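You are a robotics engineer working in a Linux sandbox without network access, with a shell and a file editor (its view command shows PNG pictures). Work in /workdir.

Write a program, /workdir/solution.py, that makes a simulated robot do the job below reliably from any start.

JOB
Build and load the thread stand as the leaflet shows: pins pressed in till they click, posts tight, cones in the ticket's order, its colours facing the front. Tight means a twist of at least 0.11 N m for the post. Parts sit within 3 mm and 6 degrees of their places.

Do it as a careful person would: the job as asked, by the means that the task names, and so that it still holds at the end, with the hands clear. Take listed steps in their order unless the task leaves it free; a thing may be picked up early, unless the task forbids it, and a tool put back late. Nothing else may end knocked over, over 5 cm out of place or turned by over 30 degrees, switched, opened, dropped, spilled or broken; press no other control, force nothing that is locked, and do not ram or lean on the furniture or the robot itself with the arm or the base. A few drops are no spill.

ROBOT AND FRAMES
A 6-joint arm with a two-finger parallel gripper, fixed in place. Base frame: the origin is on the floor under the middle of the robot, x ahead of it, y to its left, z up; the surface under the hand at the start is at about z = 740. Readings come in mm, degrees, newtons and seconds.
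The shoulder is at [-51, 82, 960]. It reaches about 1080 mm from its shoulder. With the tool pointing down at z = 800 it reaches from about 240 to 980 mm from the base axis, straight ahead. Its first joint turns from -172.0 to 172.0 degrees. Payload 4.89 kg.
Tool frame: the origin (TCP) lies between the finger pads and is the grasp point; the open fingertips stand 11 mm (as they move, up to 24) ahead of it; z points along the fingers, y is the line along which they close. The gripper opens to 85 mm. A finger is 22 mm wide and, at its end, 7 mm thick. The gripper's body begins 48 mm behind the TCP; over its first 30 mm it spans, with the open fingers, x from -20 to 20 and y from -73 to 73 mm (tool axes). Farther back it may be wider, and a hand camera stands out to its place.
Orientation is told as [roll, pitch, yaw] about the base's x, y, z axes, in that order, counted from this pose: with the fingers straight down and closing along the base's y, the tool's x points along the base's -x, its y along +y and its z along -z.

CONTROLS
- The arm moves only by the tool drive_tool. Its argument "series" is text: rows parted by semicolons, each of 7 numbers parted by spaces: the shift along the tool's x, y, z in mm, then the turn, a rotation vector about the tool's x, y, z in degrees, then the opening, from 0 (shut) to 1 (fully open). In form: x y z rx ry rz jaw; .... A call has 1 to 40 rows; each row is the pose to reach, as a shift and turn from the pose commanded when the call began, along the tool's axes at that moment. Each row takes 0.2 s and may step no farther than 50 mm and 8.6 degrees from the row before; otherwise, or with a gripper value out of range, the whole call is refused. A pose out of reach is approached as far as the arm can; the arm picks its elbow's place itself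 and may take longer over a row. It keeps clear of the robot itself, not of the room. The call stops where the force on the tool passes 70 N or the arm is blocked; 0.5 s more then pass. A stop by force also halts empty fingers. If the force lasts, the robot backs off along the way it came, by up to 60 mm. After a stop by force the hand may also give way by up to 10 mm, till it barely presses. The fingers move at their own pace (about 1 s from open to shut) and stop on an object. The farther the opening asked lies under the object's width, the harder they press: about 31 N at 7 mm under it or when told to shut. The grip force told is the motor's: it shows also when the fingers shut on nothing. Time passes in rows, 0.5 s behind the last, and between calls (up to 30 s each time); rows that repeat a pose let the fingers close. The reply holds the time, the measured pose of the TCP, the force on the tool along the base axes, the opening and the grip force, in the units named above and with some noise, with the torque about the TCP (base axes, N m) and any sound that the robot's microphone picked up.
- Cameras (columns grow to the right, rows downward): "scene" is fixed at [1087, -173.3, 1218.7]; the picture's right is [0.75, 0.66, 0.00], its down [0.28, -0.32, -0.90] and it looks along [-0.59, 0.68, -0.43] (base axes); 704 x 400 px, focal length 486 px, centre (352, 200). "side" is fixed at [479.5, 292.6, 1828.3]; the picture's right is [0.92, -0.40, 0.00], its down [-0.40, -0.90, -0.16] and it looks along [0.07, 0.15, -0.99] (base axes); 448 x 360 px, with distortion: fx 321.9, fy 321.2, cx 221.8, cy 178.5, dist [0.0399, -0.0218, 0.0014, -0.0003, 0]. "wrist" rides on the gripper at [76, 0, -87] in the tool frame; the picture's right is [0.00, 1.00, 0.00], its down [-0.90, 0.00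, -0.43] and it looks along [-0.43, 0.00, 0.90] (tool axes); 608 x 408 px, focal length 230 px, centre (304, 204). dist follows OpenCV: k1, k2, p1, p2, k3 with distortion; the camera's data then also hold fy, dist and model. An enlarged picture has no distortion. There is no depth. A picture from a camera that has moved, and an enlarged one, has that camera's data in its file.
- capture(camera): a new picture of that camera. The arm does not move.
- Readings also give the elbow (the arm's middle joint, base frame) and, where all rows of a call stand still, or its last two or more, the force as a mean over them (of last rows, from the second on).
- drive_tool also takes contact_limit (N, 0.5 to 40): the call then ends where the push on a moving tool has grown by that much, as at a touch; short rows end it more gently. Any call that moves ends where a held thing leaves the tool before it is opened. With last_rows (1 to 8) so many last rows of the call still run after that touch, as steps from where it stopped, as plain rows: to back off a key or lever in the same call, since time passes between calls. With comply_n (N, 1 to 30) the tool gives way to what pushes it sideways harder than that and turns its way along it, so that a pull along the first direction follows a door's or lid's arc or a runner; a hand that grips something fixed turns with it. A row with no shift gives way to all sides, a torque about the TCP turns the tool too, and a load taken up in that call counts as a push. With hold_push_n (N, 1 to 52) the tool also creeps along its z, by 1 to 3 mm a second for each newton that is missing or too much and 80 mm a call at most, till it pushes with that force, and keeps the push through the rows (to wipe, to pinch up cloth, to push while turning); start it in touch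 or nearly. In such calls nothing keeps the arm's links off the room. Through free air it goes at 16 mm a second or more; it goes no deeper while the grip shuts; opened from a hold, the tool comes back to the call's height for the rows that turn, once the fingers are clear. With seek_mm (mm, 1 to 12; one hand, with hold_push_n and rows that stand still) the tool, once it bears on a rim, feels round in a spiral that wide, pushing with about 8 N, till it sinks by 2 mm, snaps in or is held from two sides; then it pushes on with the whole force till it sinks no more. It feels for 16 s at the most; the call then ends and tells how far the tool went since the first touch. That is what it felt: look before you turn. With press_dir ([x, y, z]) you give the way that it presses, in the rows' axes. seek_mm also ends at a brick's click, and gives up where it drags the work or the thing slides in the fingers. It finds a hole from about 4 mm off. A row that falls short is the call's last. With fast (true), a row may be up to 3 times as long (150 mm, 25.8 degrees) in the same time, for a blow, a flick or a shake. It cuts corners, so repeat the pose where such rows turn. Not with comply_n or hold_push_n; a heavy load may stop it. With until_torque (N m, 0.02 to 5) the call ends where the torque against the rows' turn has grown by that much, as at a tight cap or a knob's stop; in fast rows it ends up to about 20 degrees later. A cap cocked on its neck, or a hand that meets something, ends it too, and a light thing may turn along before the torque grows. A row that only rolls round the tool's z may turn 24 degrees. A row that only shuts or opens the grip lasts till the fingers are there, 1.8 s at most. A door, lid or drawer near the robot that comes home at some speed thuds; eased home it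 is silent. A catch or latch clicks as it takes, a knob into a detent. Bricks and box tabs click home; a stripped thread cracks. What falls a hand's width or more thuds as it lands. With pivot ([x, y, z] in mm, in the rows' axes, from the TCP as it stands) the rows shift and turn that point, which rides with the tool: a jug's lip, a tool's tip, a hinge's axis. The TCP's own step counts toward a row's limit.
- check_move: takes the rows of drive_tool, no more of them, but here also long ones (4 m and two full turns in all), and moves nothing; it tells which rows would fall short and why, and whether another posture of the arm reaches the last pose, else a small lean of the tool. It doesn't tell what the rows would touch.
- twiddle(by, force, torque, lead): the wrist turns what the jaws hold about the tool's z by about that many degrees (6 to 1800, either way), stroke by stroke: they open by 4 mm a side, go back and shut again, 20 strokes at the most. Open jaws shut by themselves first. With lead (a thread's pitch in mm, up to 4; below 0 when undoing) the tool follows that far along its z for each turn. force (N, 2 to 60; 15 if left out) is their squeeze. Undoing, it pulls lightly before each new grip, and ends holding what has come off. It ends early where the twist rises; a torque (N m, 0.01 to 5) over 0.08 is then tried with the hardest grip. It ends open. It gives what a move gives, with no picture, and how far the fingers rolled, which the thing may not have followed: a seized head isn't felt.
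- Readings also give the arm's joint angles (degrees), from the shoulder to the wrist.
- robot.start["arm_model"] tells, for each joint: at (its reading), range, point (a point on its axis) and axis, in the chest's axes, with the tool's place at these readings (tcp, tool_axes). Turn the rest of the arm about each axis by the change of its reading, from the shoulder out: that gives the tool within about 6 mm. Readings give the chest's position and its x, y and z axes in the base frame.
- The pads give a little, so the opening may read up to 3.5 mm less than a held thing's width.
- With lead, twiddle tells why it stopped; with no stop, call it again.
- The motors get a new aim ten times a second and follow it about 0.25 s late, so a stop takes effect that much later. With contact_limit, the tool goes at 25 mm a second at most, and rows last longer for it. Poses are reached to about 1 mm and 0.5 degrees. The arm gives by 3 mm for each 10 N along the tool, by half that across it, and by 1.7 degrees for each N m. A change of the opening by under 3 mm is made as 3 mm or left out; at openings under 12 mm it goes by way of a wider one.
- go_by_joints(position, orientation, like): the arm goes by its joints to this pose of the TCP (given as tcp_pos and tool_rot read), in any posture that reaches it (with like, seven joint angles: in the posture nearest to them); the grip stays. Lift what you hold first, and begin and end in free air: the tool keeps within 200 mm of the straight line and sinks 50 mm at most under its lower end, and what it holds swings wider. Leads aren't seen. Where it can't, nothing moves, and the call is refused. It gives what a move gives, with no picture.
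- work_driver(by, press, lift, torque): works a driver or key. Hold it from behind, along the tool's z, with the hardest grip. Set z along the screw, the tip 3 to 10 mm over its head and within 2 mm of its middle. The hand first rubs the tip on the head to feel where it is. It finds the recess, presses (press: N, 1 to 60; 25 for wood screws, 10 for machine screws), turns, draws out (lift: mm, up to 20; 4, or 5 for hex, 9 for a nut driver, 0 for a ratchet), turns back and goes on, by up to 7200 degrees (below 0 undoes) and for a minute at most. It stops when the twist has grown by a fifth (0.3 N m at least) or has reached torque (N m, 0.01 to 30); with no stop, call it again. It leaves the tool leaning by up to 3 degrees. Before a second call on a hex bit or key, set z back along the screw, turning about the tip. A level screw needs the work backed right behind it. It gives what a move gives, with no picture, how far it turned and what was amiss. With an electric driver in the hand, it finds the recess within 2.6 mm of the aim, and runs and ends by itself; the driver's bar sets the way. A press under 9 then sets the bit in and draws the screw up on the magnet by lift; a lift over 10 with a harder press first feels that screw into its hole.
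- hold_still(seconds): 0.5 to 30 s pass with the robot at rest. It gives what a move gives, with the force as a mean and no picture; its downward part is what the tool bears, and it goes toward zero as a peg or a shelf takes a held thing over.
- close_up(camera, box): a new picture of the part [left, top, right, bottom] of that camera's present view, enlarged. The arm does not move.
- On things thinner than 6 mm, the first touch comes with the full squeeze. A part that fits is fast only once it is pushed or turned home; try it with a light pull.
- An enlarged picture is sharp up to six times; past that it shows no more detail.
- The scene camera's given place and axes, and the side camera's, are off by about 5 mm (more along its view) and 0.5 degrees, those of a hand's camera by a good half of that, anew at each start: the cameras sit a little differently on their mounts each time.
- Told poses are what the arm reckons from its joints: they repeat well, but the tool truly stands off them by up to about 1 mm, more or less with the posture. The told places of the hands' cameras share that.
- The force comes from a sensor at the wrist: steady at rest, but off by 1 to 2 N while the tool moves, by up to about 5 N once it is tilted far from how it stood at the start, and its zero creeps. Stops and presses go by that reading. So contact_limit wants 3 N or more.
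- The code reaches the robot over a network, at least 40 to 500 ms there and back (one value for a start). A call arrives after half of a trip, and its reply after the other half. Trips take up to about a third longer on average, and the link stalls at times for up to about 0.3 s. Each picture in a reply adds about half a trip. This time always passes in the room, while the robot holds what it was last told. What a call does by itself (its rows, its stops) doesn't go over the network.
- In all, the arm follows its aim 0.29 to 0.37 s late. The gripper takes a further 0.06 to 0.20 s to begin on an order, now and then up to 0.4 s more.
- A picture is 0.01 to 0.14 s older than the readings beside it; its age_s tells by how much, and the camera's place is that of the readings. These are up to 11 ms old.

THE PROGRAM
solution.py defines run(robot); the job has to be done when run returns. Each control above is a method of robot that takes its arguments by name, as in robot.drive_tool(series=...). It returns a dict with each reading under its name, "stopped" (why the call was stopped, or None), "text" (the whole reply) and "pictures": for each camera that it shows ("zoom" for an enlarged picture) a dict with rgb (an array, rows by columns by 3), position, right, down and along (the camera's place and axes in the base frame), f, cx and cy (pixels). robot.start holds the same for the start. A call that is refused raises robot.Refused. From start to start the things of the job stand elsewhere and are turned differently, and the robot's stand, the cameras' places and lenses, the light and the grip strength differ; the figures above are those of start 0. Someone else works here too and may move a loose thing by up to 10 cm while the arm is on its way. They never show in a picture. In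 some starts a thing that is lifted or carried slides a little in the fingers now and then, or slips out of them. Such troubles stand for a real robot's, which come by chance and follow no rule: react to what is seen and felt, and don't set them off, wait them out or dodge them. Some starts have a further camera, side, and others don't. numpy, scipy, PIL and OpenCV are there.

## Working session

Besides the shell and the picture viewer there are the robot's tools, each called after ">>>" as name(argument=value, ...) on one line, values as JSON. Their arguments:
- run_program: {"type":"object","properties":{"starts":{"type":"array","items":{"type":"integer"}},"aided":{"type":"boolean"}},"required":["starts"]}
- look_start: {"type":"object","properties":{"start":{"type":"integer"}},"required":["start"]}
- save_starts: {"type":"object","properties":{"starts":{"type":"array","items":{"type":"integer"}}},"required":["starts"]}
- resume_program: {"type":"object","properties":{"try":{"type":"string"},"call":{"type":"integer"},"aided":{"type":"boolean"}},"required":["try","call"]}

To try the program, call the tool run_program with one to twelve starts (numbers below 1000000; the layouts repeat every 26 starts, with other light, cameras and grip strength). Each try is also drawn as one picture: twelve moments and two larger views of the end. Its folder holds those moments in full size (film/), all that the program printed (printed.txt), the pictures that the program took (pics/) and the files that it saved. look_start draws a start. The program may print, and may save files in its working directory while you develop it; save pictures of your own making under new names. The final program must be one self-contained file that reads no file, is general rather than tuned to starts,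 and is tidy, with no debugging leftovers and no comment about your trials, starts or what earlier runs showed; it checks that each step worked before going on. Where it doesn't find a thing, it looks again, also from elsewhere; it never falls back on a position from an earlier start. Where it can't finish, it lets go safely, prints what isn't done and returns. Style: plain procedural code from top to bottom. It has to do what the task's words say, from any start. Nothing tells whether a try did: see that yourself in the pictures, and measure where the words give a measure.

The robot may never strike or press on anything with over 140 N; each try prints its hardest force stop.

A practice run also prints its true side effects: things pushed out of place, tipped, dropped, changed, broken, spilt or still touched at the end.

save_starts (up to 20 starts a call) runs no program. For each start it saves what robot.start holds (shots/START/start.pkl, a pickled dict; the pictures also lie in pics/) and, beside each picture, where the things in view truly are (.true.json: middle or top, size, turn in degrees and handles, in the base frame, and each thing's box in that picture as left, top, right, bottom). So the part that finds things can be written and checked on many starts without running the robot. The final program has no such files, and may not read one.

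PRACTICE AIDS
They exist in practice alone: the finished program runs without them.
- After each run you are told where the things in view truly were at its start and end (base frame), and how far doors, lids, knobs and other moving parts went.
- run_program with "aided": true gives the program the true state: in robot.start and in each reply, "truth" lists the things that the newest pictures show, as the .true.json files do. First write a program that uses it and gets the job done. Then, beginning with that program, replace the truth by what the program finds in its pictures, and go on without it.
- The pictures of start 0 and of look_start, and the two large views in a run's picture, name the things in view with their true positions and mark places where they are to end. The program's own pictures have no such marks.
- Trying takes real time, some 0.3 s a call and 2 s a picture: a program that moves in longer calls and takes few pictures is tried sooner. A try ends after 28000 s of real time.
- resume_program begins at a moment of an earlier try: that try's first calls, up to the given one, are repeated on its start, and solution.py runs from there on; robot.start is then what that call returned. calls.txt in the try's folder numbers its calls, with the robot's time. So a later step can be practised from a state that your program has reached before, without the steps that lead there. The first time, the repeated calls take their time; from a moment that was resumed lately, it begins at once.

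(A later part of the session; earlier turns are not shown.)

```bash
cd /workdir && cat src/g_handle.py src/h_steps.py src/z_debug.py
```

```text
# ---------------------------------------------------------------- picking up and setting down

def held_pin_edges(eye):
    return np.vstack([ring(3.5, 3, -0.5 * BRIGHT, 8, facing=heading(eye), span=150), ring(6, 12, -0.5 * BRIGHT, 12, facing=heading(eye), span=170),
                      flanks(eye, 6, 13, 6, 26, -0.5 * BRIGHT, 6)])


def held_post_edges(eye):
    return np.vstack([ring(7, 0.5, EITHER, 14, facing=heading(eye), span=160), flanks(eye, 7, 2, 7, 105, EITHER, 12)])


def held_seat_edges(eye):
    return np.vstack([ring(22, 0, -BRIGHT, 20, facing=heading(eye), span=130), ring(6.8, 22, -0.3 * BRIGHT, 12), ring(9.5, 22, 0.3 * BRIGHT, 12)])


def held_cone_edges(eye):
    return np.vstack([ring(22, 4, -BRIGHT, 16, facing=heading(eye), span=130), flanks(eye, 22, 6, 20.3, 32, EITHER, 5),
                      ring(5, 85, -BRIGHT, 12), ring(8, 85, 0.5 * BRIGHT, 12)])


def ticket_edges(eye):
    return np.vstack([line((-30, -1, 48), (30, -1, 48), EITHER, 10), line((30, 1, 48), (-30, 1, 48), EITHER, 10)]
                     + [line((x, y, 16), (x, y, 48), EITHER, 6) for x in (-30, 30) for y in (-1, 1)])


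def racked_ticket_edges(eye):
    """The ticket's stand, which holds it to within a millimetre."""
    return np.vstack([outline(eye, -40, 40, -20, 20, 0, 0, WOOD, 5), outline(eye, -35.6, 35.6, -7, 7, 14, 14, EITHER, 8)])


# height: where on the part the pads pinch it; depth: how far ahead of the TCP that is;
# open, squeeze, width, loose: openings to approach, to hold, when holding, to let go;
# rise: from the grip up to free air; entry: from its place up to free air.
GRIPS = {kind: SimpleNamespace(**dict(zip("height depth open squeeze width loose rise entry edges held_edges".split(), values))) for kind, values in {
    "pin": (53, 5, 34, 0, 12, 28, 45, 18, pin_edges, held_pin_edges),
    "post": (140, 4, 44, 0, 21.7, 38, 55, 18, post_edges, held_post_edges),
    "seat": (11.5, 18, 46, 0, 24.6, 34, 40, 64, seat_edges, held_seat_edges),
    "cone": (57, 15, 60, 25, 38.3, 47, 45, 62, cone_edges, held_cone_edges),
    "rail": (6, 20, 40, 0, 22, 34, 40, 24, rail_edges, rail_edges),
    "ticket": (35, 15, 22, 0, 2, 14, 40, 20, racked_ticket_edges, ticket_edges)}.items()}

LOOSE = ["holder", "stand", "rail", "seat", "cone"]
ROUND = ("pin", "post", "seat", "cone")


def column(pose, rise):
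    return [raised(pose, by) for by in np.linspace(0, rise, 2 + int(rise / 15))]


def plan_place(kind, held, goal):
    """(worth, hand pose) of the best way to hold the part, gripped like this, at its goal."""
    options = [(-np.inf, None)]
    for angle in range(0, 360, {"rail": 180, "ticket": 360}.get(kind, 15)):
        pose = goal @ turn(z=angle) @ inverse(held)
        path = column(pose, GRIPS[kind].entry)
        if all(map(reachable, path)):
            room = clearance(path, hand_beads(GRIPS[kind].loose), [state.held])
            options.append((min(room, 12) - abs(wrap(unfold(pose)[3] - base_yaw())) / 60, pose))
    return max(options, key=lambda option: option[0])


def grasp_pose(kind, pose, yaw, lean):
    return hand_pose(apply(pose, (0, 0, GRIPS[kind].height)), yaw, lean) @ shift(z=-GRIPS[kind].depth)


def plan_grasp(part, goal):
    """The hand's yaw and lean with most room, both where the part stands and where it goes."""
    kind, pose, grip = part["kind"], pose_of(part), GRIPS[part["kind"]]
    options = []
    for lean in (0, 7, 14, 21, 28, -10):
        held = inverse(grasp_pose(kind, np.eye(4), 0, lean))
        at_goal = 12 if kind == "ticket" else plan_place(kind, held, goal)[0]
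        for angle in range(0, 360, 15 if kind in ROUND else 180):
            yaw = angle + (base_yaw() if kind in ROUND else heading(pose[:2, 0]))
            path = column(grasp_pose(kind, pose, yaw, lean), grip.rise + 10)
            if all(map(reachable, path)):
                sight = beads(CAMERA[:3, 3] * 0.85, CAMERA[:3, 3] * 0.3 + [0, 0, grip.rise], 4) if kind in ROUND else np.zeros((0, 4))
                room = min(clearance(path, hand_beads(grip.open), [part, part["on"]]), clearance(path[-2:-1], np.vstack([BODY_BEADS, sight]), [part]) + 4)
                options.append((min(room, 11) + min(at_goal, 8) - abs(lean) / 5 - abs(wrap(yaw - base_yaw())) / 90, yaw, lean, room, at_goal))
    if not options:
        raise Trouble(f"the {kind} is out of reach")
    dbg("grasp", kind, np.array(max(options)))  #D
    return max(options)[1:3]


def locate(part):
    """Measures a waiting part from close by; None if it is not where it was."""
    kind, pose = part["kind"], pose_of(part)
    if kind == "rail":
        pic = wide_picture()
    else:
        pic = close_picture(apply(pose, GRIPS[kind].edges(apply(inverse(pose), hand_now()[:3, 3]))[:, :3]))
    seen, score = fit(pic, GRIPS[kind].edges, pose, 5, 0 if kind in ROUND else 2, 0.7)
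    dbg_tag("locate", kind=kind, est=seen, guess=pose)  #D
    dbg("locate", kind, score, seen[:2, 3] - pose[:2, 3], dbg_err(kind, seen))  #D
    return seen if score > 0.3 else None


def pick_up(choose, goal):
    for attempt in range(4):
        try:
            return try_pick(choose, goal)
        except Trouble as trouble:
            dbg("retry", trouble)
            if state.held or attempt == 3:
                raise


def try_pick(choose, goal):
    """Finds the part that choose names, looks at it closely and lifts it."""
    take_stock([look_down(pose_of(choose())[:3, 3], base_yaw(), 1010)], LOOSE)
    part = choose()
    kind, grip = part["kind"], GRIPS[part["kind"]]
    yaw, lean = plan_grasp(part, goal)
    travel(raised(grasp_pose(kind, pose_of(part), yaw, lean), grip.rise), grip.open)
    pose = locate(part)
    if pose is None:
        raise Trouble(f"the {kind} is not where it was seen")
    if kind in ROUND:
        pose = shift(*pose[:3, 3]) @ turn(z=yaw)
    else:
        yaw += wrap(heading(pose[:2, 0]) - heading(pose_of(part)[:2, 0]))
    grasp = grasp_pose(kind, pose, yaw, lean)
    move(raised(grasp, grip.rise - 5))
    if feel(grasp, 5.0):
        move(raised(grasp, grip.rise))
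        raise Trouble(f"the fingers met something on the way to the {kind}")
    held = inverse(hand_now()) @ pose
    held[1, 3] = 0.0
    set_opening(grip.squeeze)
    dbg("width", state.reply["grip_width"], state.reply["grasp_force"], state.reply["force"])  #D
    if abs(state.reply["grip_width"] - grip.width) > 3.5 or state.reply["grip_width"] < 0.5:
        set_opening(grip.open)
        move(raised(grasp, grip.rise))
        raise Trouble(f"the fingers did not close on the {kind}")
    forget(part)
    state.held = dict(part, on=None, pose=held)
    move(raised(grasp, grip.rise), 10.0)
    check_held()  #D


def check_held():
    """Looks how the part sits in the fingers."""
    kind, grip = state.held["kind"], GRIPS[state.held["kind"]]
    if state.reply["grip_width"] < max(0.5, grip.width - 8):
        raise Trouble(f"the {kind} slipped out of the fingers")
    plane = turn(x=90)
    model = moved_model(grip.held_edges, inverse(plane) @ state.held["pose"])
    points = apply(hand_now() @ plane, model(apply(inverse(plane), CAMERA[:3, 3]))[:, :3])
    pic = wide_picture() if kind == "rail" else close_picture(points)
    seen = refine([pic], model, hand_now() @ plane, (1, 1, 0.3, 0.5, 0.3, 2), 1.5)
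    dbg_tag("held", kind=kind, est=seen @ inverse(plane) @ state.held["pose"])  #D
    dbg("held", kind, match(pic, model, seen), untwist(inverse(hand_now() @ plane) @ seen), dbg_err(kind, hand_now() @ state.held["pose"]))  #D


def check_base():
    """Makes sure of the base's place; it stands loose and may have been moved."""
    pic = wide_picture()
    seen, score = fit(pic, base_edges, base_pose(), 6, 1, 1.0)
    dbg_tag("base", est=seen)  #D
    dbg("base", score, untwist(inverse(base_pose()) @ seen)[[0, 1, 5]])  #D


def bring(goal):
    """Carries the held part to just above its goal and gives the hand's pose at the goal."""
    kind = state.held["kind"]
    worth, home = plan_place(kind, state.held["pose"], base_pose() @ goal)
    if home is None:
        raise Trouble(f"the {kind}'s place is out of reach")
    dbg("place", kind, worth, wrap(unfold(home)[3] - base_yaw()))  #D
    travel(raised(home, GRIPS[kind].entry))
    check_base()
    check_held()
    return home


def height_over(home):
    """How far the hand would stand over this pose if nothing pressed on it."""
    return hand_now()[2, 3] - home[2, 3]


def let_go(goal):
    part, state.held = state.held, None
    set_opening(GRIPS[part["kind"]].loose)
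    state.aim = hand_now()
    state.things.append(dict(part, on=one("base"), pose=goal))


def withdraw(by):
    glide([within_reach(pose) for pose in between(state.aim, raised(state.aim, by), 15)])
# ---------------------------------------------------------------- the leaflet's steps

def nearest(kind):
    return min(waiting(kind), key=lambda thing: np.hypot(*(pose_of(thing)[:2, 3] - FIRST_AXIS)))


def press_pin(x):
    goal = shift(x, 0, -12)
    pick_up(lambda: nearest("pin"), base_pose() @ goal)
    home = bring(goal)
    state.sounds = []
    feel(raised(home, -4), 8.0, 2.0)
    dbg("touch", height_over(home), untwist(inverse(home) @ hand_now())[:2])  #D
    if height_over(home) > 10:
        raise Trouble("the pin missed its hole")
    drive([state.aim] * 12, hold_push_n=26, press_dir=list(-state.aim[2, :3]))
    dbg("pushed", height_over(home), state.reply["force"], state.sounds)  #D
    let_go(goal)
    withdraw(45)
    if not state.sounds:
        top = hand_pose(apply(base_pose() @ goal, (0, 0, 69 + 23.5)), base_yaw())
        travel(raised(top, 15), 0.0)
        feel(raised(top, -4), 5.0, 2.0)
        drive([state.aim] * 15, hold_push_n=50)
        dbg("top pushed", height_over(top), state.reply["force"], state.sounds)  #D
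        withdraw(45)


def screw_post(x):
    goal = shift(x, 0, 0)
    pick_up(lambda: nearest("post"), base_pose() @ goal)
    home = bring(shift(x, 0, 5))
    feel(raised(home, -6), 4.0, 1.0)
    dbg("touch", height_over(home), untwist(inverse(home) @ hand_now())[:2])  #D
    if abs(state.aim[2, 2]) < 0.999:
        set_opening(42)
        state.aim = hand_now()
        move(grasp_pose("post", base_pose() @ shift(x, 0, 5), unfold(state.aim)[3], 0))
    for _ in range(4):
        reply = call("twiddle", by=1800, lead=1.25, torque=0.2)
        if reply["stopped"]:
            break
    dbg("screwed", reply["text"].splitlines()[-3:])  #D
    state.aim = hand_now()
    let_go(goal)
    withdraw(55)


def slip_on(choose, goal):
    pick_up(choose, base_pose() @ goal)
    home = bring(goal)
    feel(raised(home, -4), 4.0, 3.0)
    dbg("touch", height_over(home), untwist(inverse(home) @ hand_now())[:2], state.reply["force"])  #D
    if height_over(home) > 5:
        raise Trouble("it did not go home")
    let_go(goal)
    withdraw(50)


def read_ticket():
    """The ticket's four colours from left to right; also notes which side is its front."""
    take_stock([look_down(pose_of(one("stand"))[:3, 3], base_yaw(), 1010)], LOOSE)
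    ticket = one("ticket")
    if pose_of(ticket)[:3, 1] @ base_pose()[:3, 1] < 0:
        ticket["pose"] = ticket["pose"] @ turn(z=180)
    for _ in range(2):
        pose = pose_of(ticket)
        options = [hand_pose(apply(pose, (0, -130, 300)), heading(pose[:2, 1]) + twisted) @ shift(*-CAMERA[:3, 3]) for twisted in (0, 60, -60, 90, -90)]
        travel(next(filter(reachable, options), options[0]), 85.0)
        patches = [apply(pose, [(x + dx, -1, z) for dx in (-2.5, 0, 2.5) for z in (21, 24, 27)]) for x in (-21, -7, 7, 21)]
        pic = close_picture(np.vstack(patches), 25)
        paper = np.percentile(sample(pic["log"], project(pic, apply(pose, line((-27, -1, 35), (27, -1, 35), EITHER, 20)[:, :3]))), 70, axis=0)
        colours = [np.median(sample(pic["log"], project(pic, points)), axis=0) - paper for points in patches]
        dbg_tag("ticket")  #D
        dbg("ticket", np.array(colours))  #D
        if sum(np.ptp(colour) > 0.2 for colour in colours) >= 3:
            return [chroma(colour) for colour in colours]
        ticket["pose"] = ticket["pose"] @ turn(z=180)
    raise Trouble("the ticket could not be read")


def cone_for(colours):
    """The waiting cone that belongs to the first of the ticket's remaining colours."""
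    cones = waiting("cone")
    costs = np.array([[np.linalg.norm(cone["colour"] - colour) for cone in cones] for colour in colours])
    dbg("costs", costs[0])  #D
    return cones[dict(zip(*linear_sum_assignment(costs)))[0]]


def insert_ticket():
    """The hand leans forward, so that it keeps clear of the rail, and rights the ticket as it sinks in."""
    goal = shift(0, SLOT, 0)
    pick_up(lambda: one("ticket"), base_pose() @ goal)
    held = state.held["pose"]

    def hand_for(height, tilt):
        return base_pose() @ goal @ shift(z=height) @ turn(x=tilt) @ inverse(held)

    travel(shift(*-40 * base_pose()[:3, 1]) @ hand_for(24, 18))
    check_base()
    move(hand_for(24, 18), 10.0)
    check_held()
    for height, tilt in ((13, 15), (9, 12), (6, 8), (-2, 3.5)):
        touched = feel(hand_for(height, tilt), 4.0, 1.5)
        dbg("ticket", height, touched, untwist(inverse(base_pose() @ goal) @ hand_now() @ held), state.reply["force"])  #D
        if touched:
            break
    let_go(goal)
    move(hand_for(0, 7))
    set_opening(28)
    glide([hand_for(*step) for step in ((1, 10), (2, 12), (7, 15), (15, 18), (22, 20), (30, 20))])
    move(shift(*-70 * base_pose()[:3, 1]) @ state.aim, 10.0)


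def run(robot):
    state.robot, state.reply, state.sounds = robot, robot.start, []
    state.aim, state.opening, state.mount = hand_now(), 85.0, np.eye(4)
    state.shoulder = robot.start["chest position"][2]
    state.things, state.held = [], None
    try:
        get_bearings()
        for x in HOLES[::-1]:
            press_pin(x)
        for x in STUDS[::-1]:
            screw_post(x)
        for x in HOLES:
            slip_on(lambda: nearest("seat"), shift(x))
        colours = read_ticket()
        for index, x in enumerate(HOLES):
            slip_on(lambda: cone_for(colours[index:]), shift(x, 0, 5))
        slip_on(lambda: one("rail"), shift(z=149))
        insert_ticket()
        look_down(base_pose()[:3, 3], base_yaw())
    except Trouble as trouble:
        print("Not done:", trouble)
        call("capture", camera="scene")  #D
        wide_picture()  #D
    finally:  #D
        dbg_save()  #D
import pickle  #D
LOG = dict(pics=[], notes=[])  #D
NAMES = {'seat': 'cone seat', 'cone': 'embroidery cone', 'rail': 'guide rail', 'ticket': 'colour ticket', 'pin': 'spool pin', 'post': 'post'}  #D
HEIGHT = dict(seat=22, cone=85, rail=12, ticket=48, pin=69, post=165)  #D
def dbg(*a):  #D
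    with open('dbg.txt', 'a') as f: print(f"[{LOG.get('n', 0)}]", *[np.round(v, 2).tolist() if isinstance(v, (np.ndarray, float, np.floating)) else v for v in a], file=f)  #D
def dbg_call(control, arguments):  #D
    LOG['n'] = LOG.get('n', 0) + 1  #D
    r = state.reply  #D
    if r.get('truth') and r.get('pictures'): LOG['truth'] = r['truth']  #D
    heard = [l for l in r['text'].splitlines() if l.startswith('heard')]  #D
    LOG['notes'].append((LOG['n'], control, {k: v for k, v in arguments.items() if k != 'series'}, {k: v for k, v in r.items() if k not in ('pictures', 'truth')}))  #D
    if r.get('stopped') or heard: dbg('   ', control, str(r['stopped'])[:17] + '..' + str(r['stopped'])[-28:], heard, r['tcp_pos'], r['force'], r['grip_width'])  #D
def dbg_pic(pic):  #D
    LOG['pics'].append(dict(n=LOG['n'], mount=state.mount, hand=hand_now(), width=state.reply['grip_width'], truth=state.reply.get('truth'), held=state.held and dict(state.held), things=[(t['kind'], pose_of(t), t['on'] and t['on']['kind']) for t in state.things]))  #D
def dbg_tag(tag, **kw):  #D
    LOG['pics'][-1].update(tag=tag, **kw)  #D
def dbg_err(kind, pose):  #D
    c = [t for t in LOG.get('truth', []) if t['name'] == NAMES.get(kind)]  #D
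    if not c: return ''  #D
    mid = apply(pose, (0, 0, HEIGHT[kind] / 2))  #D
    t = min(c, key=lambda t: np.linalg.norm(t['centre'] - mid))  #D
    return f"err{np.round(mid - t['centre'], 1).tolist()} tilt {np.degrees(np.arccos(min(1, pose[2, 2]))):.1f}/{t['tilt']}"  #D
def dbg_world():  #D
    B = inverse(base_pose())  #D
    dbg('base', base_pose()[:2, 3], heading(base_pose()[:2, 0]), ' '.join(f"{t['kind']}{np.round((B @ pose_of(t))[:2, 3]).astype(int).tolist()}{t.get('match', 0):.2f}" for t in state.things if t['on'] is None))  #D
def dbg_save():  #D
    pickle.dump(LOG, open('log.pkl', 'wb'))  #D
```

```bash
cd /workdir && cat dev/fall0.py dev/off.py dev/lg.py dev/x/dropdata.py; cat /tmp/f1.py /tmp/f2.py
```

```text
def lathe(*profile):
    """The corner points of a convex round piece with this profile of (radius, z)."""
    return np.vstack([ring(radius, z, EITHER, 24)[:, :3] for radius, z in profile])


def brick(half_x, half_y, z0, z1):
    return np.array([(x, y, z) for x in (-half_x, half_x) for y in (-half_y, half_y) for z in (z0, z1)], float)


SHAPES = {"pin": [lathe((3.5, 0), (3.5, 12)), lathe((6, 12), (6, 58), (3, 69))],
          "post": [lathe((7, 0), (7, 132)), lathe((11, 132), (11, 149)), lathe((4, 149), (4, 158), (2.2, 165))],
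          "seat": [lathe((22, 0), (22, 4.5)), lathe((12.5, 4), (12.5, 18), (9.5, 22))],
          "cone": [lathe((22, 5), (17.7, 73))],
          "rail": [brick(163, 11, 0, 12)],
          "ticket": [brick(30, 1, 0, 48)]}


def silhouette(kind, contrast):
    """The edge model of a part's outline, however it lies."""
    def edges(eye):
        ahead = (middle_of(kind) - eye) / np.linalg.norm(middle_of(kind) - eye)
        right = np.cross(ahead, (0.3, 0.5, 0.81))
        axes = np.column_stack([right, np.cross(right, ahead)]) / np.linalg.norm(right)

        def flat(points):
            return (1000 * ((points - eye) @ axes) / ((points - eye) @ ahead)[:, None]).astype(np.float32)

        loops = [piece[cv2.convexHull(flat(piece), returnPoints=False)[:, 0]] for piece in SHAPES[kind]]
        pitch = np.ptp(np.vstack(loops), axis=0).max() / 25
        rows = []
        for loop in loops:
            sides = np.roll(loop, -1, 0) - loop
            ends = np.cumsum(np.linalg.norm(sides, axis=1))
            marks = np.arange(pitch / 2, ends[-1], pitch)
            index = np.searchsorted(ends, marks)
            tangents = sides[index] / np.linalg.norm(sides[index], axis=1, keepdims=True)
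            points = loop[index] + sides[index] - tangents * (ends[index] - marks)[:, None]
            free = [all(cv2.pointPolygonTest(flat(other), point.tolist(), True) < -0.5 for other in loops if other is not loop) for point in flat(points)]
            rows.append(edge_rows(points, tangents, contrast)[free])
        return np.vstack(rows)
    return edges


def middle_of(kind):
    points = np.vstack(SHAPES[kind])
    return (points.min(0) + points.max(0)) / 2


def ramp(value, low, high):
    return np.clip((value - low) / (high - low), 0, 1)


def likeness(pic, part):
    """How much each pixel looks like this part, from 0 to 1."""
    tint = cv2.GaussianBlur(pic["log"], (0, 0), 1.2) - state.table
    light, red, blue = tint.mean(-1), tint[..., 0] - tint[..., 1], tint[..., 2] - tint[..., 1]
    if part["kind"] == "pin":
        return ramp(blue, 0.02, 0.05) * ramp(blue, 0.16, 0.12) * ramp(np.abs(red), 0.12, 0.08) * ramp(light, 0.42, 0.3) * ramp(light, -0.9, -0.7)
    if part["kind"] == "post":
        streak = cv2.morphologyEx(light, cv2.MORPH_TOPHAT, disc(6.5 * scale_of(pic)))
        return cv2.dilate(ramp(streak, 0.2, 0.4), disc(4 * scale_of(pic)))
    if part["kind"] == "seat":
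        return ramp(light, -0.3, -0.5) * ramp(np.ptp(tint, axis=-1), 0.25, 0.15)
    if part["kind"] == "rail":
        return ramp(blue, 0.15, 0.3) * ramp(red, 0.02, 0.08)
    if part["kind"] == "cone":
        own = np.array([part["colour"][0] - part["colour"][1], part["colour"][2] - part["colour"][1]])
        share = (red * own[0] + blue * own[1]) / (own @ own)
        return ramp(share, 0.3, 0.6) * ramp(np.hypot(red - share * own[0], blue - share * own[1]) / np.linalg.norm(own), 0.5, 0.3)
    return ramp(np.abs(tint).max(-1), 0.1, 0.2)


def matte(pic, part):
    """The picture with the part's look in place of its colours; known things count as unsure."""
    mask = likeness(pic, part).astype(np.float32)
    unsure = 1 - pic["clear"]
    for thing in state.things:
        for place, half, _ in SOLIDS[thing["kind"]][thing["kind"] in ("base", "holder"):]:
            corners = project(pic, apply(pose_of(thing) @ place, brick(half[0], half[1], -half[2], half[2])))
            cv2.fillConvexPoly(unsure, cv2.convexHull(np.clip(corners, -9999, 9999).astype(np.int32)), 1)
    mask = np.where(pic["clear"] < 0.5, 0.4, np.where(unsure > 0.5, np.minimum(mask, 0.4), mask))
    return dict(pic, log=np.dstack([mask] * 3) * 0.3)



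def scale_of(pic):
    return pic["f"] / (pic["eye"][2, 3] - TABLE) * 0.9


def disc(radius):
    return cv2.getStructuringElement(cv2.MORPH_ELLIPSE, (2 * int(radius) + 1,) * 2)


def blurred(pic, mm):
    return cv2.GaussianBlur(pic["matte"], (0, 0), mm * scale_of(pic))


def read(image, pixels):
    return np.nan_to_num(sample(image, pixels), nan=0.4)


def scatter(poses, mm, degrees, count):
    """Random poses round these."""
    poses = poses[np.arange(count) % len(poses)].copy()
    size = state.dice.random((count, 1)) ** 0.5
    size[0] = 0
    poses[:, :3, :3] = Rotation.from_rotvec(size * state.dice.normal(0, degrees, (count, 3)), degrees=True).as_matrix() @ poses[:, :3, :3]
    poses[:, :3, 3] += size * state.dice.normal(0, mm, (count, 3))
    return poses


def placed(poses, points):
    return points @ poses[:, :3, :3].transpose(0, 2, 1) + poses[:, None, :3, 3]


def room_at(points):
    """How far these points are from the table and the known things."""
    flat = points.reshape(-1, 3)
    return np.min([flat[:, 2] - TABLE] + [distance(solid, pose_of(thing), flat) for thing in state.things for solid in SOLIDS[thing["kind"]]], axis=0).reshape(points.shape[:-1])


def body_points(kind):
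    """Points spread through a part, about its middle."""
    points = []
    for piece in SHAPES[kind]:
        count = 4 + int(36 * np.ptp(piece, axis=0).max() / sum(np.ptp(other, axis=0).max() for other in SHAPES[kind]))
        a, b = (piece[state.dice.integers(len(piece), size=count)] for _ in range(2))
        share = state.dice.random((count, 1))
        points.append(0.9 * (a * share + b * (1 - share)) + 0.1 * piece.mean(0))
    return np.vstack(points) - middle_of(kind)


def rough_poses(pics, kind, around, reach):
    """Poses of the part's middle that cover most of its mattes."""
    ticks = np.arange(-reach, reach, 4.0)
    places = np.stack(np.meshgrid(around[0] + ticks, around[1] + ticks, np.arange(TABLE + 4, TABLE + 130, 4.0)), -1)
    scores = np.prod([read(blurred(pic, 2), project(pic, places)) + 0.1 for pic in pics], axis=0)
    places = places.reshape(-1, 3)[np.argsort(-scores.ravel())[:8000]]
    places = places[room_at(places) > 1]
    body = body_points(kind)
    found = []
    while len(places) > 3 and len(found) < 6:
        near = np.linalg.norm(places - places[0], axis=1) < 15 + 0.5 * np.ptp(body, axis=0).max()
        poses, places = np.array([shift(*place) for place in places[near][:600]]), places[~near]
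        for mm, degrees, count in ((3, 180, 12000), (8, 15, 4000), (5, 10, 3000), (3, 6, 2000), (2, 3, 2000)):
            poses = scatter(poses, mm, degrees, count)
            points = placed(poses, body)
            scores = 0
            for pic in pics:
                pixels = project(pic, points)
                spread = pixels - pixels.mean(1, keepdims=True)
                area = np.sqrt(np.linalg.det(spread.transpose(0, 2, 1) @ spread)) / scale_of(pic) ** 2
                scores = scores + area * (read(blurred(pic, 1.5), pixels).mean(1) - 0.45)
            scores -= 1e9 * (points[..., 2].min(1) < TABLE - 6)
            poses = poses[np.argsort(-scores)[:count // 100]]
        found.append((scores.max(), poses[0]))
    return [pose for _, pose in sorted(found, key=lambda option: -option[0])[:3]]


def settle(pics, kind, pose, spreads):
    """Brings a pose of the part's middle to where its outline fits best and it rests on something."""
    to_foot = shift(*-middle_of(kind))
    model, spheres = moved_model(silhouette(kind, EITHER), to_foot), CORE[kind] - [*middle_of(kind), 0]
    for mm in spreads:
        poses = scatter(pose[None], mm, 60 * mm / np.abs(spheres[:, :3]).max(), 300)
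        width, scores = np.clip(mm, 1.0, 3.0), 0
        for pic in pics:
            points, _, normals, contrast = lay_out(pic, model, pose)
            pixels, step = project(pic, placed(poses, points)), normals * scale_of(pic)
            soft, image = blurred(pic, width / 2), cv2.GaussianBlur(pic["log"], (0, 0), max(0.8, width / 4 * scale_of(pic)))
            scores = scores + (read(soft, pixels + (width + 1) * step) - read(soft, pixels - (width + 1) * step)
                               + 0.5 * agreement(image, pixels, step, contrast, width / 2)).mean(1) / len(pics)
        room = (room_at(placed(poses, spheres[:, :3])) - spheres[:, 3]).min(1)
        total = scores - (poses[:, 2, 2] < 0.98) * (0.03 * np.clip(-room, 0, 10) + GRAV * (poses[:, 2, 3] - pose[2, 3]))
        pose = poses[total.argmax()]
    best = total.argmax()
    return scores[best] - 0.02 * (pose[2, 2] < 0.98) * min(abs(room[best]), 15), room[best], pose @ to_foot

GRAV = 0.006
CORE = {k: np.array(v) for k, v in {"pin": beads((0, 0, 16), (0, 0, 56), 6) + [(0, 0, 3.5, 3.5), (0, 0, 65, 3.5)],
        "post": beads((0, 0, 7), (0, 0, 132), 7) + [(0, 0, 138, 11), (0, 0, 143, 11), (0, 0, 162, 3)],
        "seat": [(*row[:3], 2.2) for row in ring(20, 2.2, EITHER, 16)] + [(*row[:3], 4) for row in ring(7.5, 18, EITHER, 8)],
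        "cone": [(*row[:3], 3) for row in ring(20.5, 3, EITHER, 16)] + beads((0, 0, 24), (0, 0, 45), 20) + [(0, 0, 58, 18), (0, 0, 77, 8)] + [(*row[:3], 4) for row in ring(14, 69, EITHER, 12)],
        "rail": beads((-157, -5, 6), (157, -5, 6), 6)[::2] + beads((-157, 5, 6), (157, 5, 6), 6)[::2],
        "ticket": [(x, 0, z, 1) for x in np.linspace(-29, 29, 7) for z in np.linspace(1, 47, 6)]}.items()}


def find_anyhow(pics, part, around, reach=200):
    kind = part["kind"]
    mattes = [matte(pic, part) for pic in pics]
    for pic, m in zip(pics, mattes): pic["matte"] = m["log"][..., 0] / 0.3
    found = []
    for pose in rough_poses(pics, kind, around, reach):
        for flip in (turn(), turn(x=180)):
            score, room, fine = settle(pics, kind, pose @ flip, (6, 5, 4, 3, 2, 2, 1.5, 1, 1, .7, .5))
            found.append((score, 0, room, fine))
    return sorted(found, key=lambda f: -f[0]), mattes
import json, glob, pickle, sys, os
import numpy as np, cv2
W='/workdir/'
def src(*names):
    g={}
    for n in names: exec(compile(open(W+'src/'+n+'.py').read(),n,'exec'),g)
    return g
def shot(f):
    f=f[:-4] if f.endswith('.png') else f
    d=json.load(open(f+'.json')); d={k:(np.array(v) if isinstance(v,list) else v) for k,v in d.items()}
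    d['rgb']=cv2.imread(f+'.png')[:,:,::-1].copy(); return d
def bgr(pic,k=1):
    im=np.clip(np.exp(pic['log'])-20,0,255).astype(np.uint8)[:,:,::-1].copy()
    return cv2.resize(im,None,fx=k,fy=k,interpolation=cv2.INTER_CUBIC) if k!=1 else im
def draw(g,im,pic,model,pose,k=1,col=None):
    _,px,n,c=g['lay_out'](pic,model,pose)
    w=max(1.5,0.6/g['pixel_size'](pic,pose))
    a=g['agreement'](cv2.GaussianBlur(pic['log'],(0,0),.5*w),px,n,c,w)
    for p,s in zip(px,a):
        if np.abs(p).max()<5000: cv2.circle(im,tuple(int(round(v)) for v in ((p+.5)*k-.5)*16),20,col or ((0,255,0) if s>.6 else (0,255,255) if s>.2 else (0,0,255)),-1,cv2.LINE_AA,4)
    return im
def mont(ims,cols,out='/tmp/a.png',sc=1):
    H=max(i.shape[0] for i in ims); Wd=max(i.shape[1] for i in ims); o=[]
    for i in ims:
        c=np.zeros((H,Wd,3),np.uint8); c[:i.shape[0],:i.shape[1]]=i; o.append(c)
    while len(o)%cols: o.append(o[0]*0)
    m=np.vstack([np.hstack(o[i:i+cols]) for i in range(0,len(o),cols)])
    cv2.imwrite(out,cv2.resize(m,None,fx=sc,fy=sc,interpolation=cv2.INTER_AREA) if sc!=1 else m)
def top(g,pic,pose,hx,hy,res,grid=10):
    "rectified view on the xy plane of pose, y up"
    x,y=np.meshgrid(np.arange(-hx,hx,res),-np.arange(-hy,hy,res))
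    im=g['sample'](pic['log'],g['project'](pic,g['apply'](pose,np.stack([x,y,0*x],-1))))
    im=np.clip(np.nan_to_num(np.exp(im)-20),0,255).astype(np.uint8)[:,:,::-1].copy()
    if grid:
        for v in np.arange(-(hx//grid)*grid,hx,grid):
            for w in np.arange(-(hy//grid)*grid,hy,grid):
                cv2.circle(im,(int(round((v+hx)/res)),int(round((hy-w)/res))),1,(0,0,255) if v==0 or w==0 else (255,255,0),-1)
    return im
import sys; sys.path.insert(0,'/workdir/dev')
from off import *
def load(run):
    d=glob.glob(W+'runs/'+run+'*')[0] if not os.path.isdir(run) else run
    L=pickle.load(open(d+'/log.pkl','rb'))
    fs={int(os.path.basename(f)[:3] if os.path.basename(f)[3]=='_' else os.path.basename(f)[:4]):f for f in glob.glob(d+'/pics/*.png') if not os.path.basename(f).startswith('000')}
    ks=sorted(fs); pn=[n for n,c,a,r in L['notes'] if c in('capture','close_up')]
    m=dict(zip(pn,ks))
    for e in L['pics']: e['file']=fs[m[e['n']]]; e['run']=os.path.basename(d)
    return L
def picof(g,e):
    p=g['develop'](shot(e['file']),e['mount']); g['cover_hand'](p,e['width']); return p
def allsrc():
    g=src(*[os.path.basename(f)[:-3] for f in sorted(glob.glob(W+'src/[a-y]*.py'))]); g['state'].shoulder=960.; return g
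import random
class Fell(Exception): pass
_drive = drive
FORCE = dict(at=None)
def drive(poses, **options):
    if state.held is not None and FORCE['at'] is not None and not options:
        if FORCE['at'] < len(poses):
            k = FORCE['at']; FORCE['at'] = None
            ps = poses[:k + 3][:40]
            rows = [np.r_[untwist(inverse(state.aim) @ p), (state.opening if i < k else min(85, GRIPS[state.held['kind']].width + 25)) / 85] for i, p in enumerate(ps)]
            call("drive_tool", series="; ".join(" ".join(f"{v:.3f}" for v in row) for row in rows))
            state.aim = hand_now()
            raise Fell()
        FORCE['at'] -= len(poses)
    return _drive(poses, **options)

def drop(choose, goal):
    try:
        pick_up(choose, base_pose() @ goal)
        kind = state.held['kind']
        home = plan_place(kind, state.held["pose"], base_pose() @ goal)[1] if kind != 'ticket' else base_pose() @ goal @ inverse(state.held['pose'])
        top = raised(home, GRIPS[kind].entry + 20 * (kind == 'ticket'))
        if kind == 'ticket': top = shift(*-40 * base_pose()[:3, 1]) @ top
        n = len(between(state.aim, top))
        FORCE['at'] = random.randint(0, n + 5)
        try:
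            travel(top)
            FORCE['at'] = 0; glide([state.aim])
        except Fell:
            pass
        state.held = None
        where = hand_now()[:3, 3]
        dbg('dropped', kind, where)
        state.opening = 85.0
        withdraw(20)
        for du, dv, tw in ((0, -40, 0), (-110, 10, -50), (110, 10, 50)):
            look_down(where + base_pose()[:3, :3] @ (du, dv, 0), base_yaw() + tw, 1020)
            dbg_tag('wide', kind=kind, where=where)
            close_picture(np.r_[where[:2], 750.], 130)
            dbg_tag('zoom', kind=kind, where=where)
    except Trouble as t:
        dbg('trouble', t); FORCE['at'] = None
        state.held = None; state.opening = 85.0; state.aim = hand_now(); withdraw(60)

def run(robot):
    state.robot, state.reply, state.sounds = robot, robot.start, []
    state.aim, state.opening, state.mount = hand_now(), 85.0, np.eye(4)
    state.shoulder = robot.start["chest position"][2]
    state.things, state.held = [], None
    random.seed(int(robot.start['tcp_pos'][0] * 10))
    def safe(f, *a):
        try: f(*a)
        except Trouble as t:
            dbg('trouble', t); state.held = None; state.opening = 60.0; state.aim = hand_now(); set_opening(60); withdraw(80)
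    try:
        get_bearings()
        for x in HOLES[::-1][:2]: safe(press_pin, x)
        for x in HOLES[::-1][2:]: drop(lambda: nearest('pin'), shift(x, 0, -12))
        for x in STUDS[::-1]: drop(lambda: nearest('post'), shift(x, 0, 5))
        for kind in ('seat', 'cone'):
            for x, t in zip(HOLES[1:], list(waiting(kind))):
                drop(lambda: min(waiting(kind), key=lambda o: apart(o['pose'], t['pose'])), shift(x, 0, 5))
        drop(lambda: one('rail'), shift(z=149))
        drop(lambda: one('ticket'), shift(0, SLOT, 0))
    finally:
        dbg_save()
import sys,time; sys.path.insert(0,'/workdir/dev')
from lg import *
g=allsrc(); exec(open(W+'dev/fall0.py').read(),g); st=g['state']; st.dice=np.random.default_rng(0)
N={'seat': 'cone seat', 'cone': 'embroidery cone', 'rail': 'guide rail', 'ticket': 'colour ticket', 'pin': 'spool pin', 'post': 'post'}
H=dict(seat=22, cone=85, rail=12, ticket=48, pin=69, post=165)
kind=sys.argv[1]; ims=[]
for s in eval(sys.argv[2]) if len(sys.argv)>2 else range(26,34):
    L=load(f'016_start{s}')
    p0=picof(g,L['pics'][2]); g['plan_view'](p0,740); st.table=p0['table']
    es=[e for e in L['pics'] if e.get('tag')=='zoom' and e['kind']==kind]
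    for i in range(0,len(es),3):
        e=es[i]; pics=[picof(g,x) for x in es[i:i+3]]
        st.things=[dict(kind=k,on=None,pose=P) for k,P,o in e['things']]
        part=dict(kind=kind)
        if kind=='cone':
            prev=[x for x in L['pics'] if x['n']<e['n'] and x.get('tag')=='locate'][-1]; pp=picof(g,prev); pp['table']=st.table
            part['colour']=g['thread_colour'](pp,prev['est'])
        t0=time.time(); found,mattes=g['find_anyhow'](pics,part,e['where']); dt=time.time()-t0
        tr=[t for x in es[i:i+3] for t in x['truth'] if t['name']==N[kind]]
        out=f"{s}:{e['n']} {dt:.1f}s"
        for sc,cov,room,P in found[:3]:
            mid=g['apply'](P,(0,0,H[kind]/2)); t=min(tr,key=lambda t:np.linalg.norm(mid-t['centre']))
            out+=f" | {sc:.2f} r{room:.0f} e{np.round(mid-t['centre']).astype(int).tolist()} t{np.degrees(np.arccos(P[2,2])):.0f}/{t['tilt']}"
        print(out,flush=True)
        im=np.clip(mattes[0]['log']/.3*160+bgr(pics[0])*.35,0,255).astype(np.uint8)
        if found: draw(g,im,mattes[0],g['silhouette'](kind,g['BRIGHT']),found[0][3])
        cv2.putText(im,out[:7],(3,24),0,.8,(0,0,255),2); ims.append(im)
mont(ims,6 if len(ims)>16 else 4,sc=.45 if len(ims)>16 else .6)
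import sys,time; sys.path.insert(0,'/workdir/dev')
from lg import *
g=allsrc(); exec(open(W+'dev/fall0.py').read(),g); st=g['state']; globals().update({k:v for k,v in g.items() if not k.startswith('__')})
def standing(pics,around):
    found=[]
    for pic in pics[:2]:
      for dx in (-80,0,80):
        for dy in (-80,0,80):
            pose,sc=search(pic,post_edges,shift(around[0]+dx,around[1]+dy,755),42,0,2.0)
            if sc<.3: continue
            eye=pic['eye'][:3,3]; top=apply(pose,(0,0,149))
            opts=[shift(*(eye+(top-eye)*(z+149-eye[2])/(top[2]-eye[2]))[:2],z) for z in (742,763)]
            for p in opts:
                p=refine(pics,post_edges,p,(5,5,5,0,0,0),3.0)
                found.append((np.mean([match(q,post_edges,p) for q in pics]),sc,p))
    return sorted(found,key=lambda f:-f[0])
for s in range(26,34):
    L=load(f'016_start{s}')
    es=[e for e in L['pics'] if e.get('tag')=='zoom' and e['kind']=='post']
    for i in range(0,len(es),3):
        e=es[i]; pics=[picof(g,x) for x in es[i:i+3]]
        t0=time.time(); found=standing(pics,e['where']); dt=time.time()-t0
        tr=[t for x in es[i:i+3] for t in x['truth'] if t['name']=='post']
        out=f"{s}:{e['n']} {dt:.1f}s {len(found)}"; seen=[]
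        for sc,s0,P in found:
            if any(apart(P,q)<8 for q in seen) or len(seen)>2: continue
            seen.append(P)
            mid=apply(P,(0,0,82.5)); t=min(tr,key=lambda t:np.linalg.norm(mid-t['centre']))
            out+=f" | {sc:.2f} {s0:.2f} e{np.round(mid-t['centre']).astype(int).tolist()} t{t['tilt']}"
        print(out,flush=True)
```

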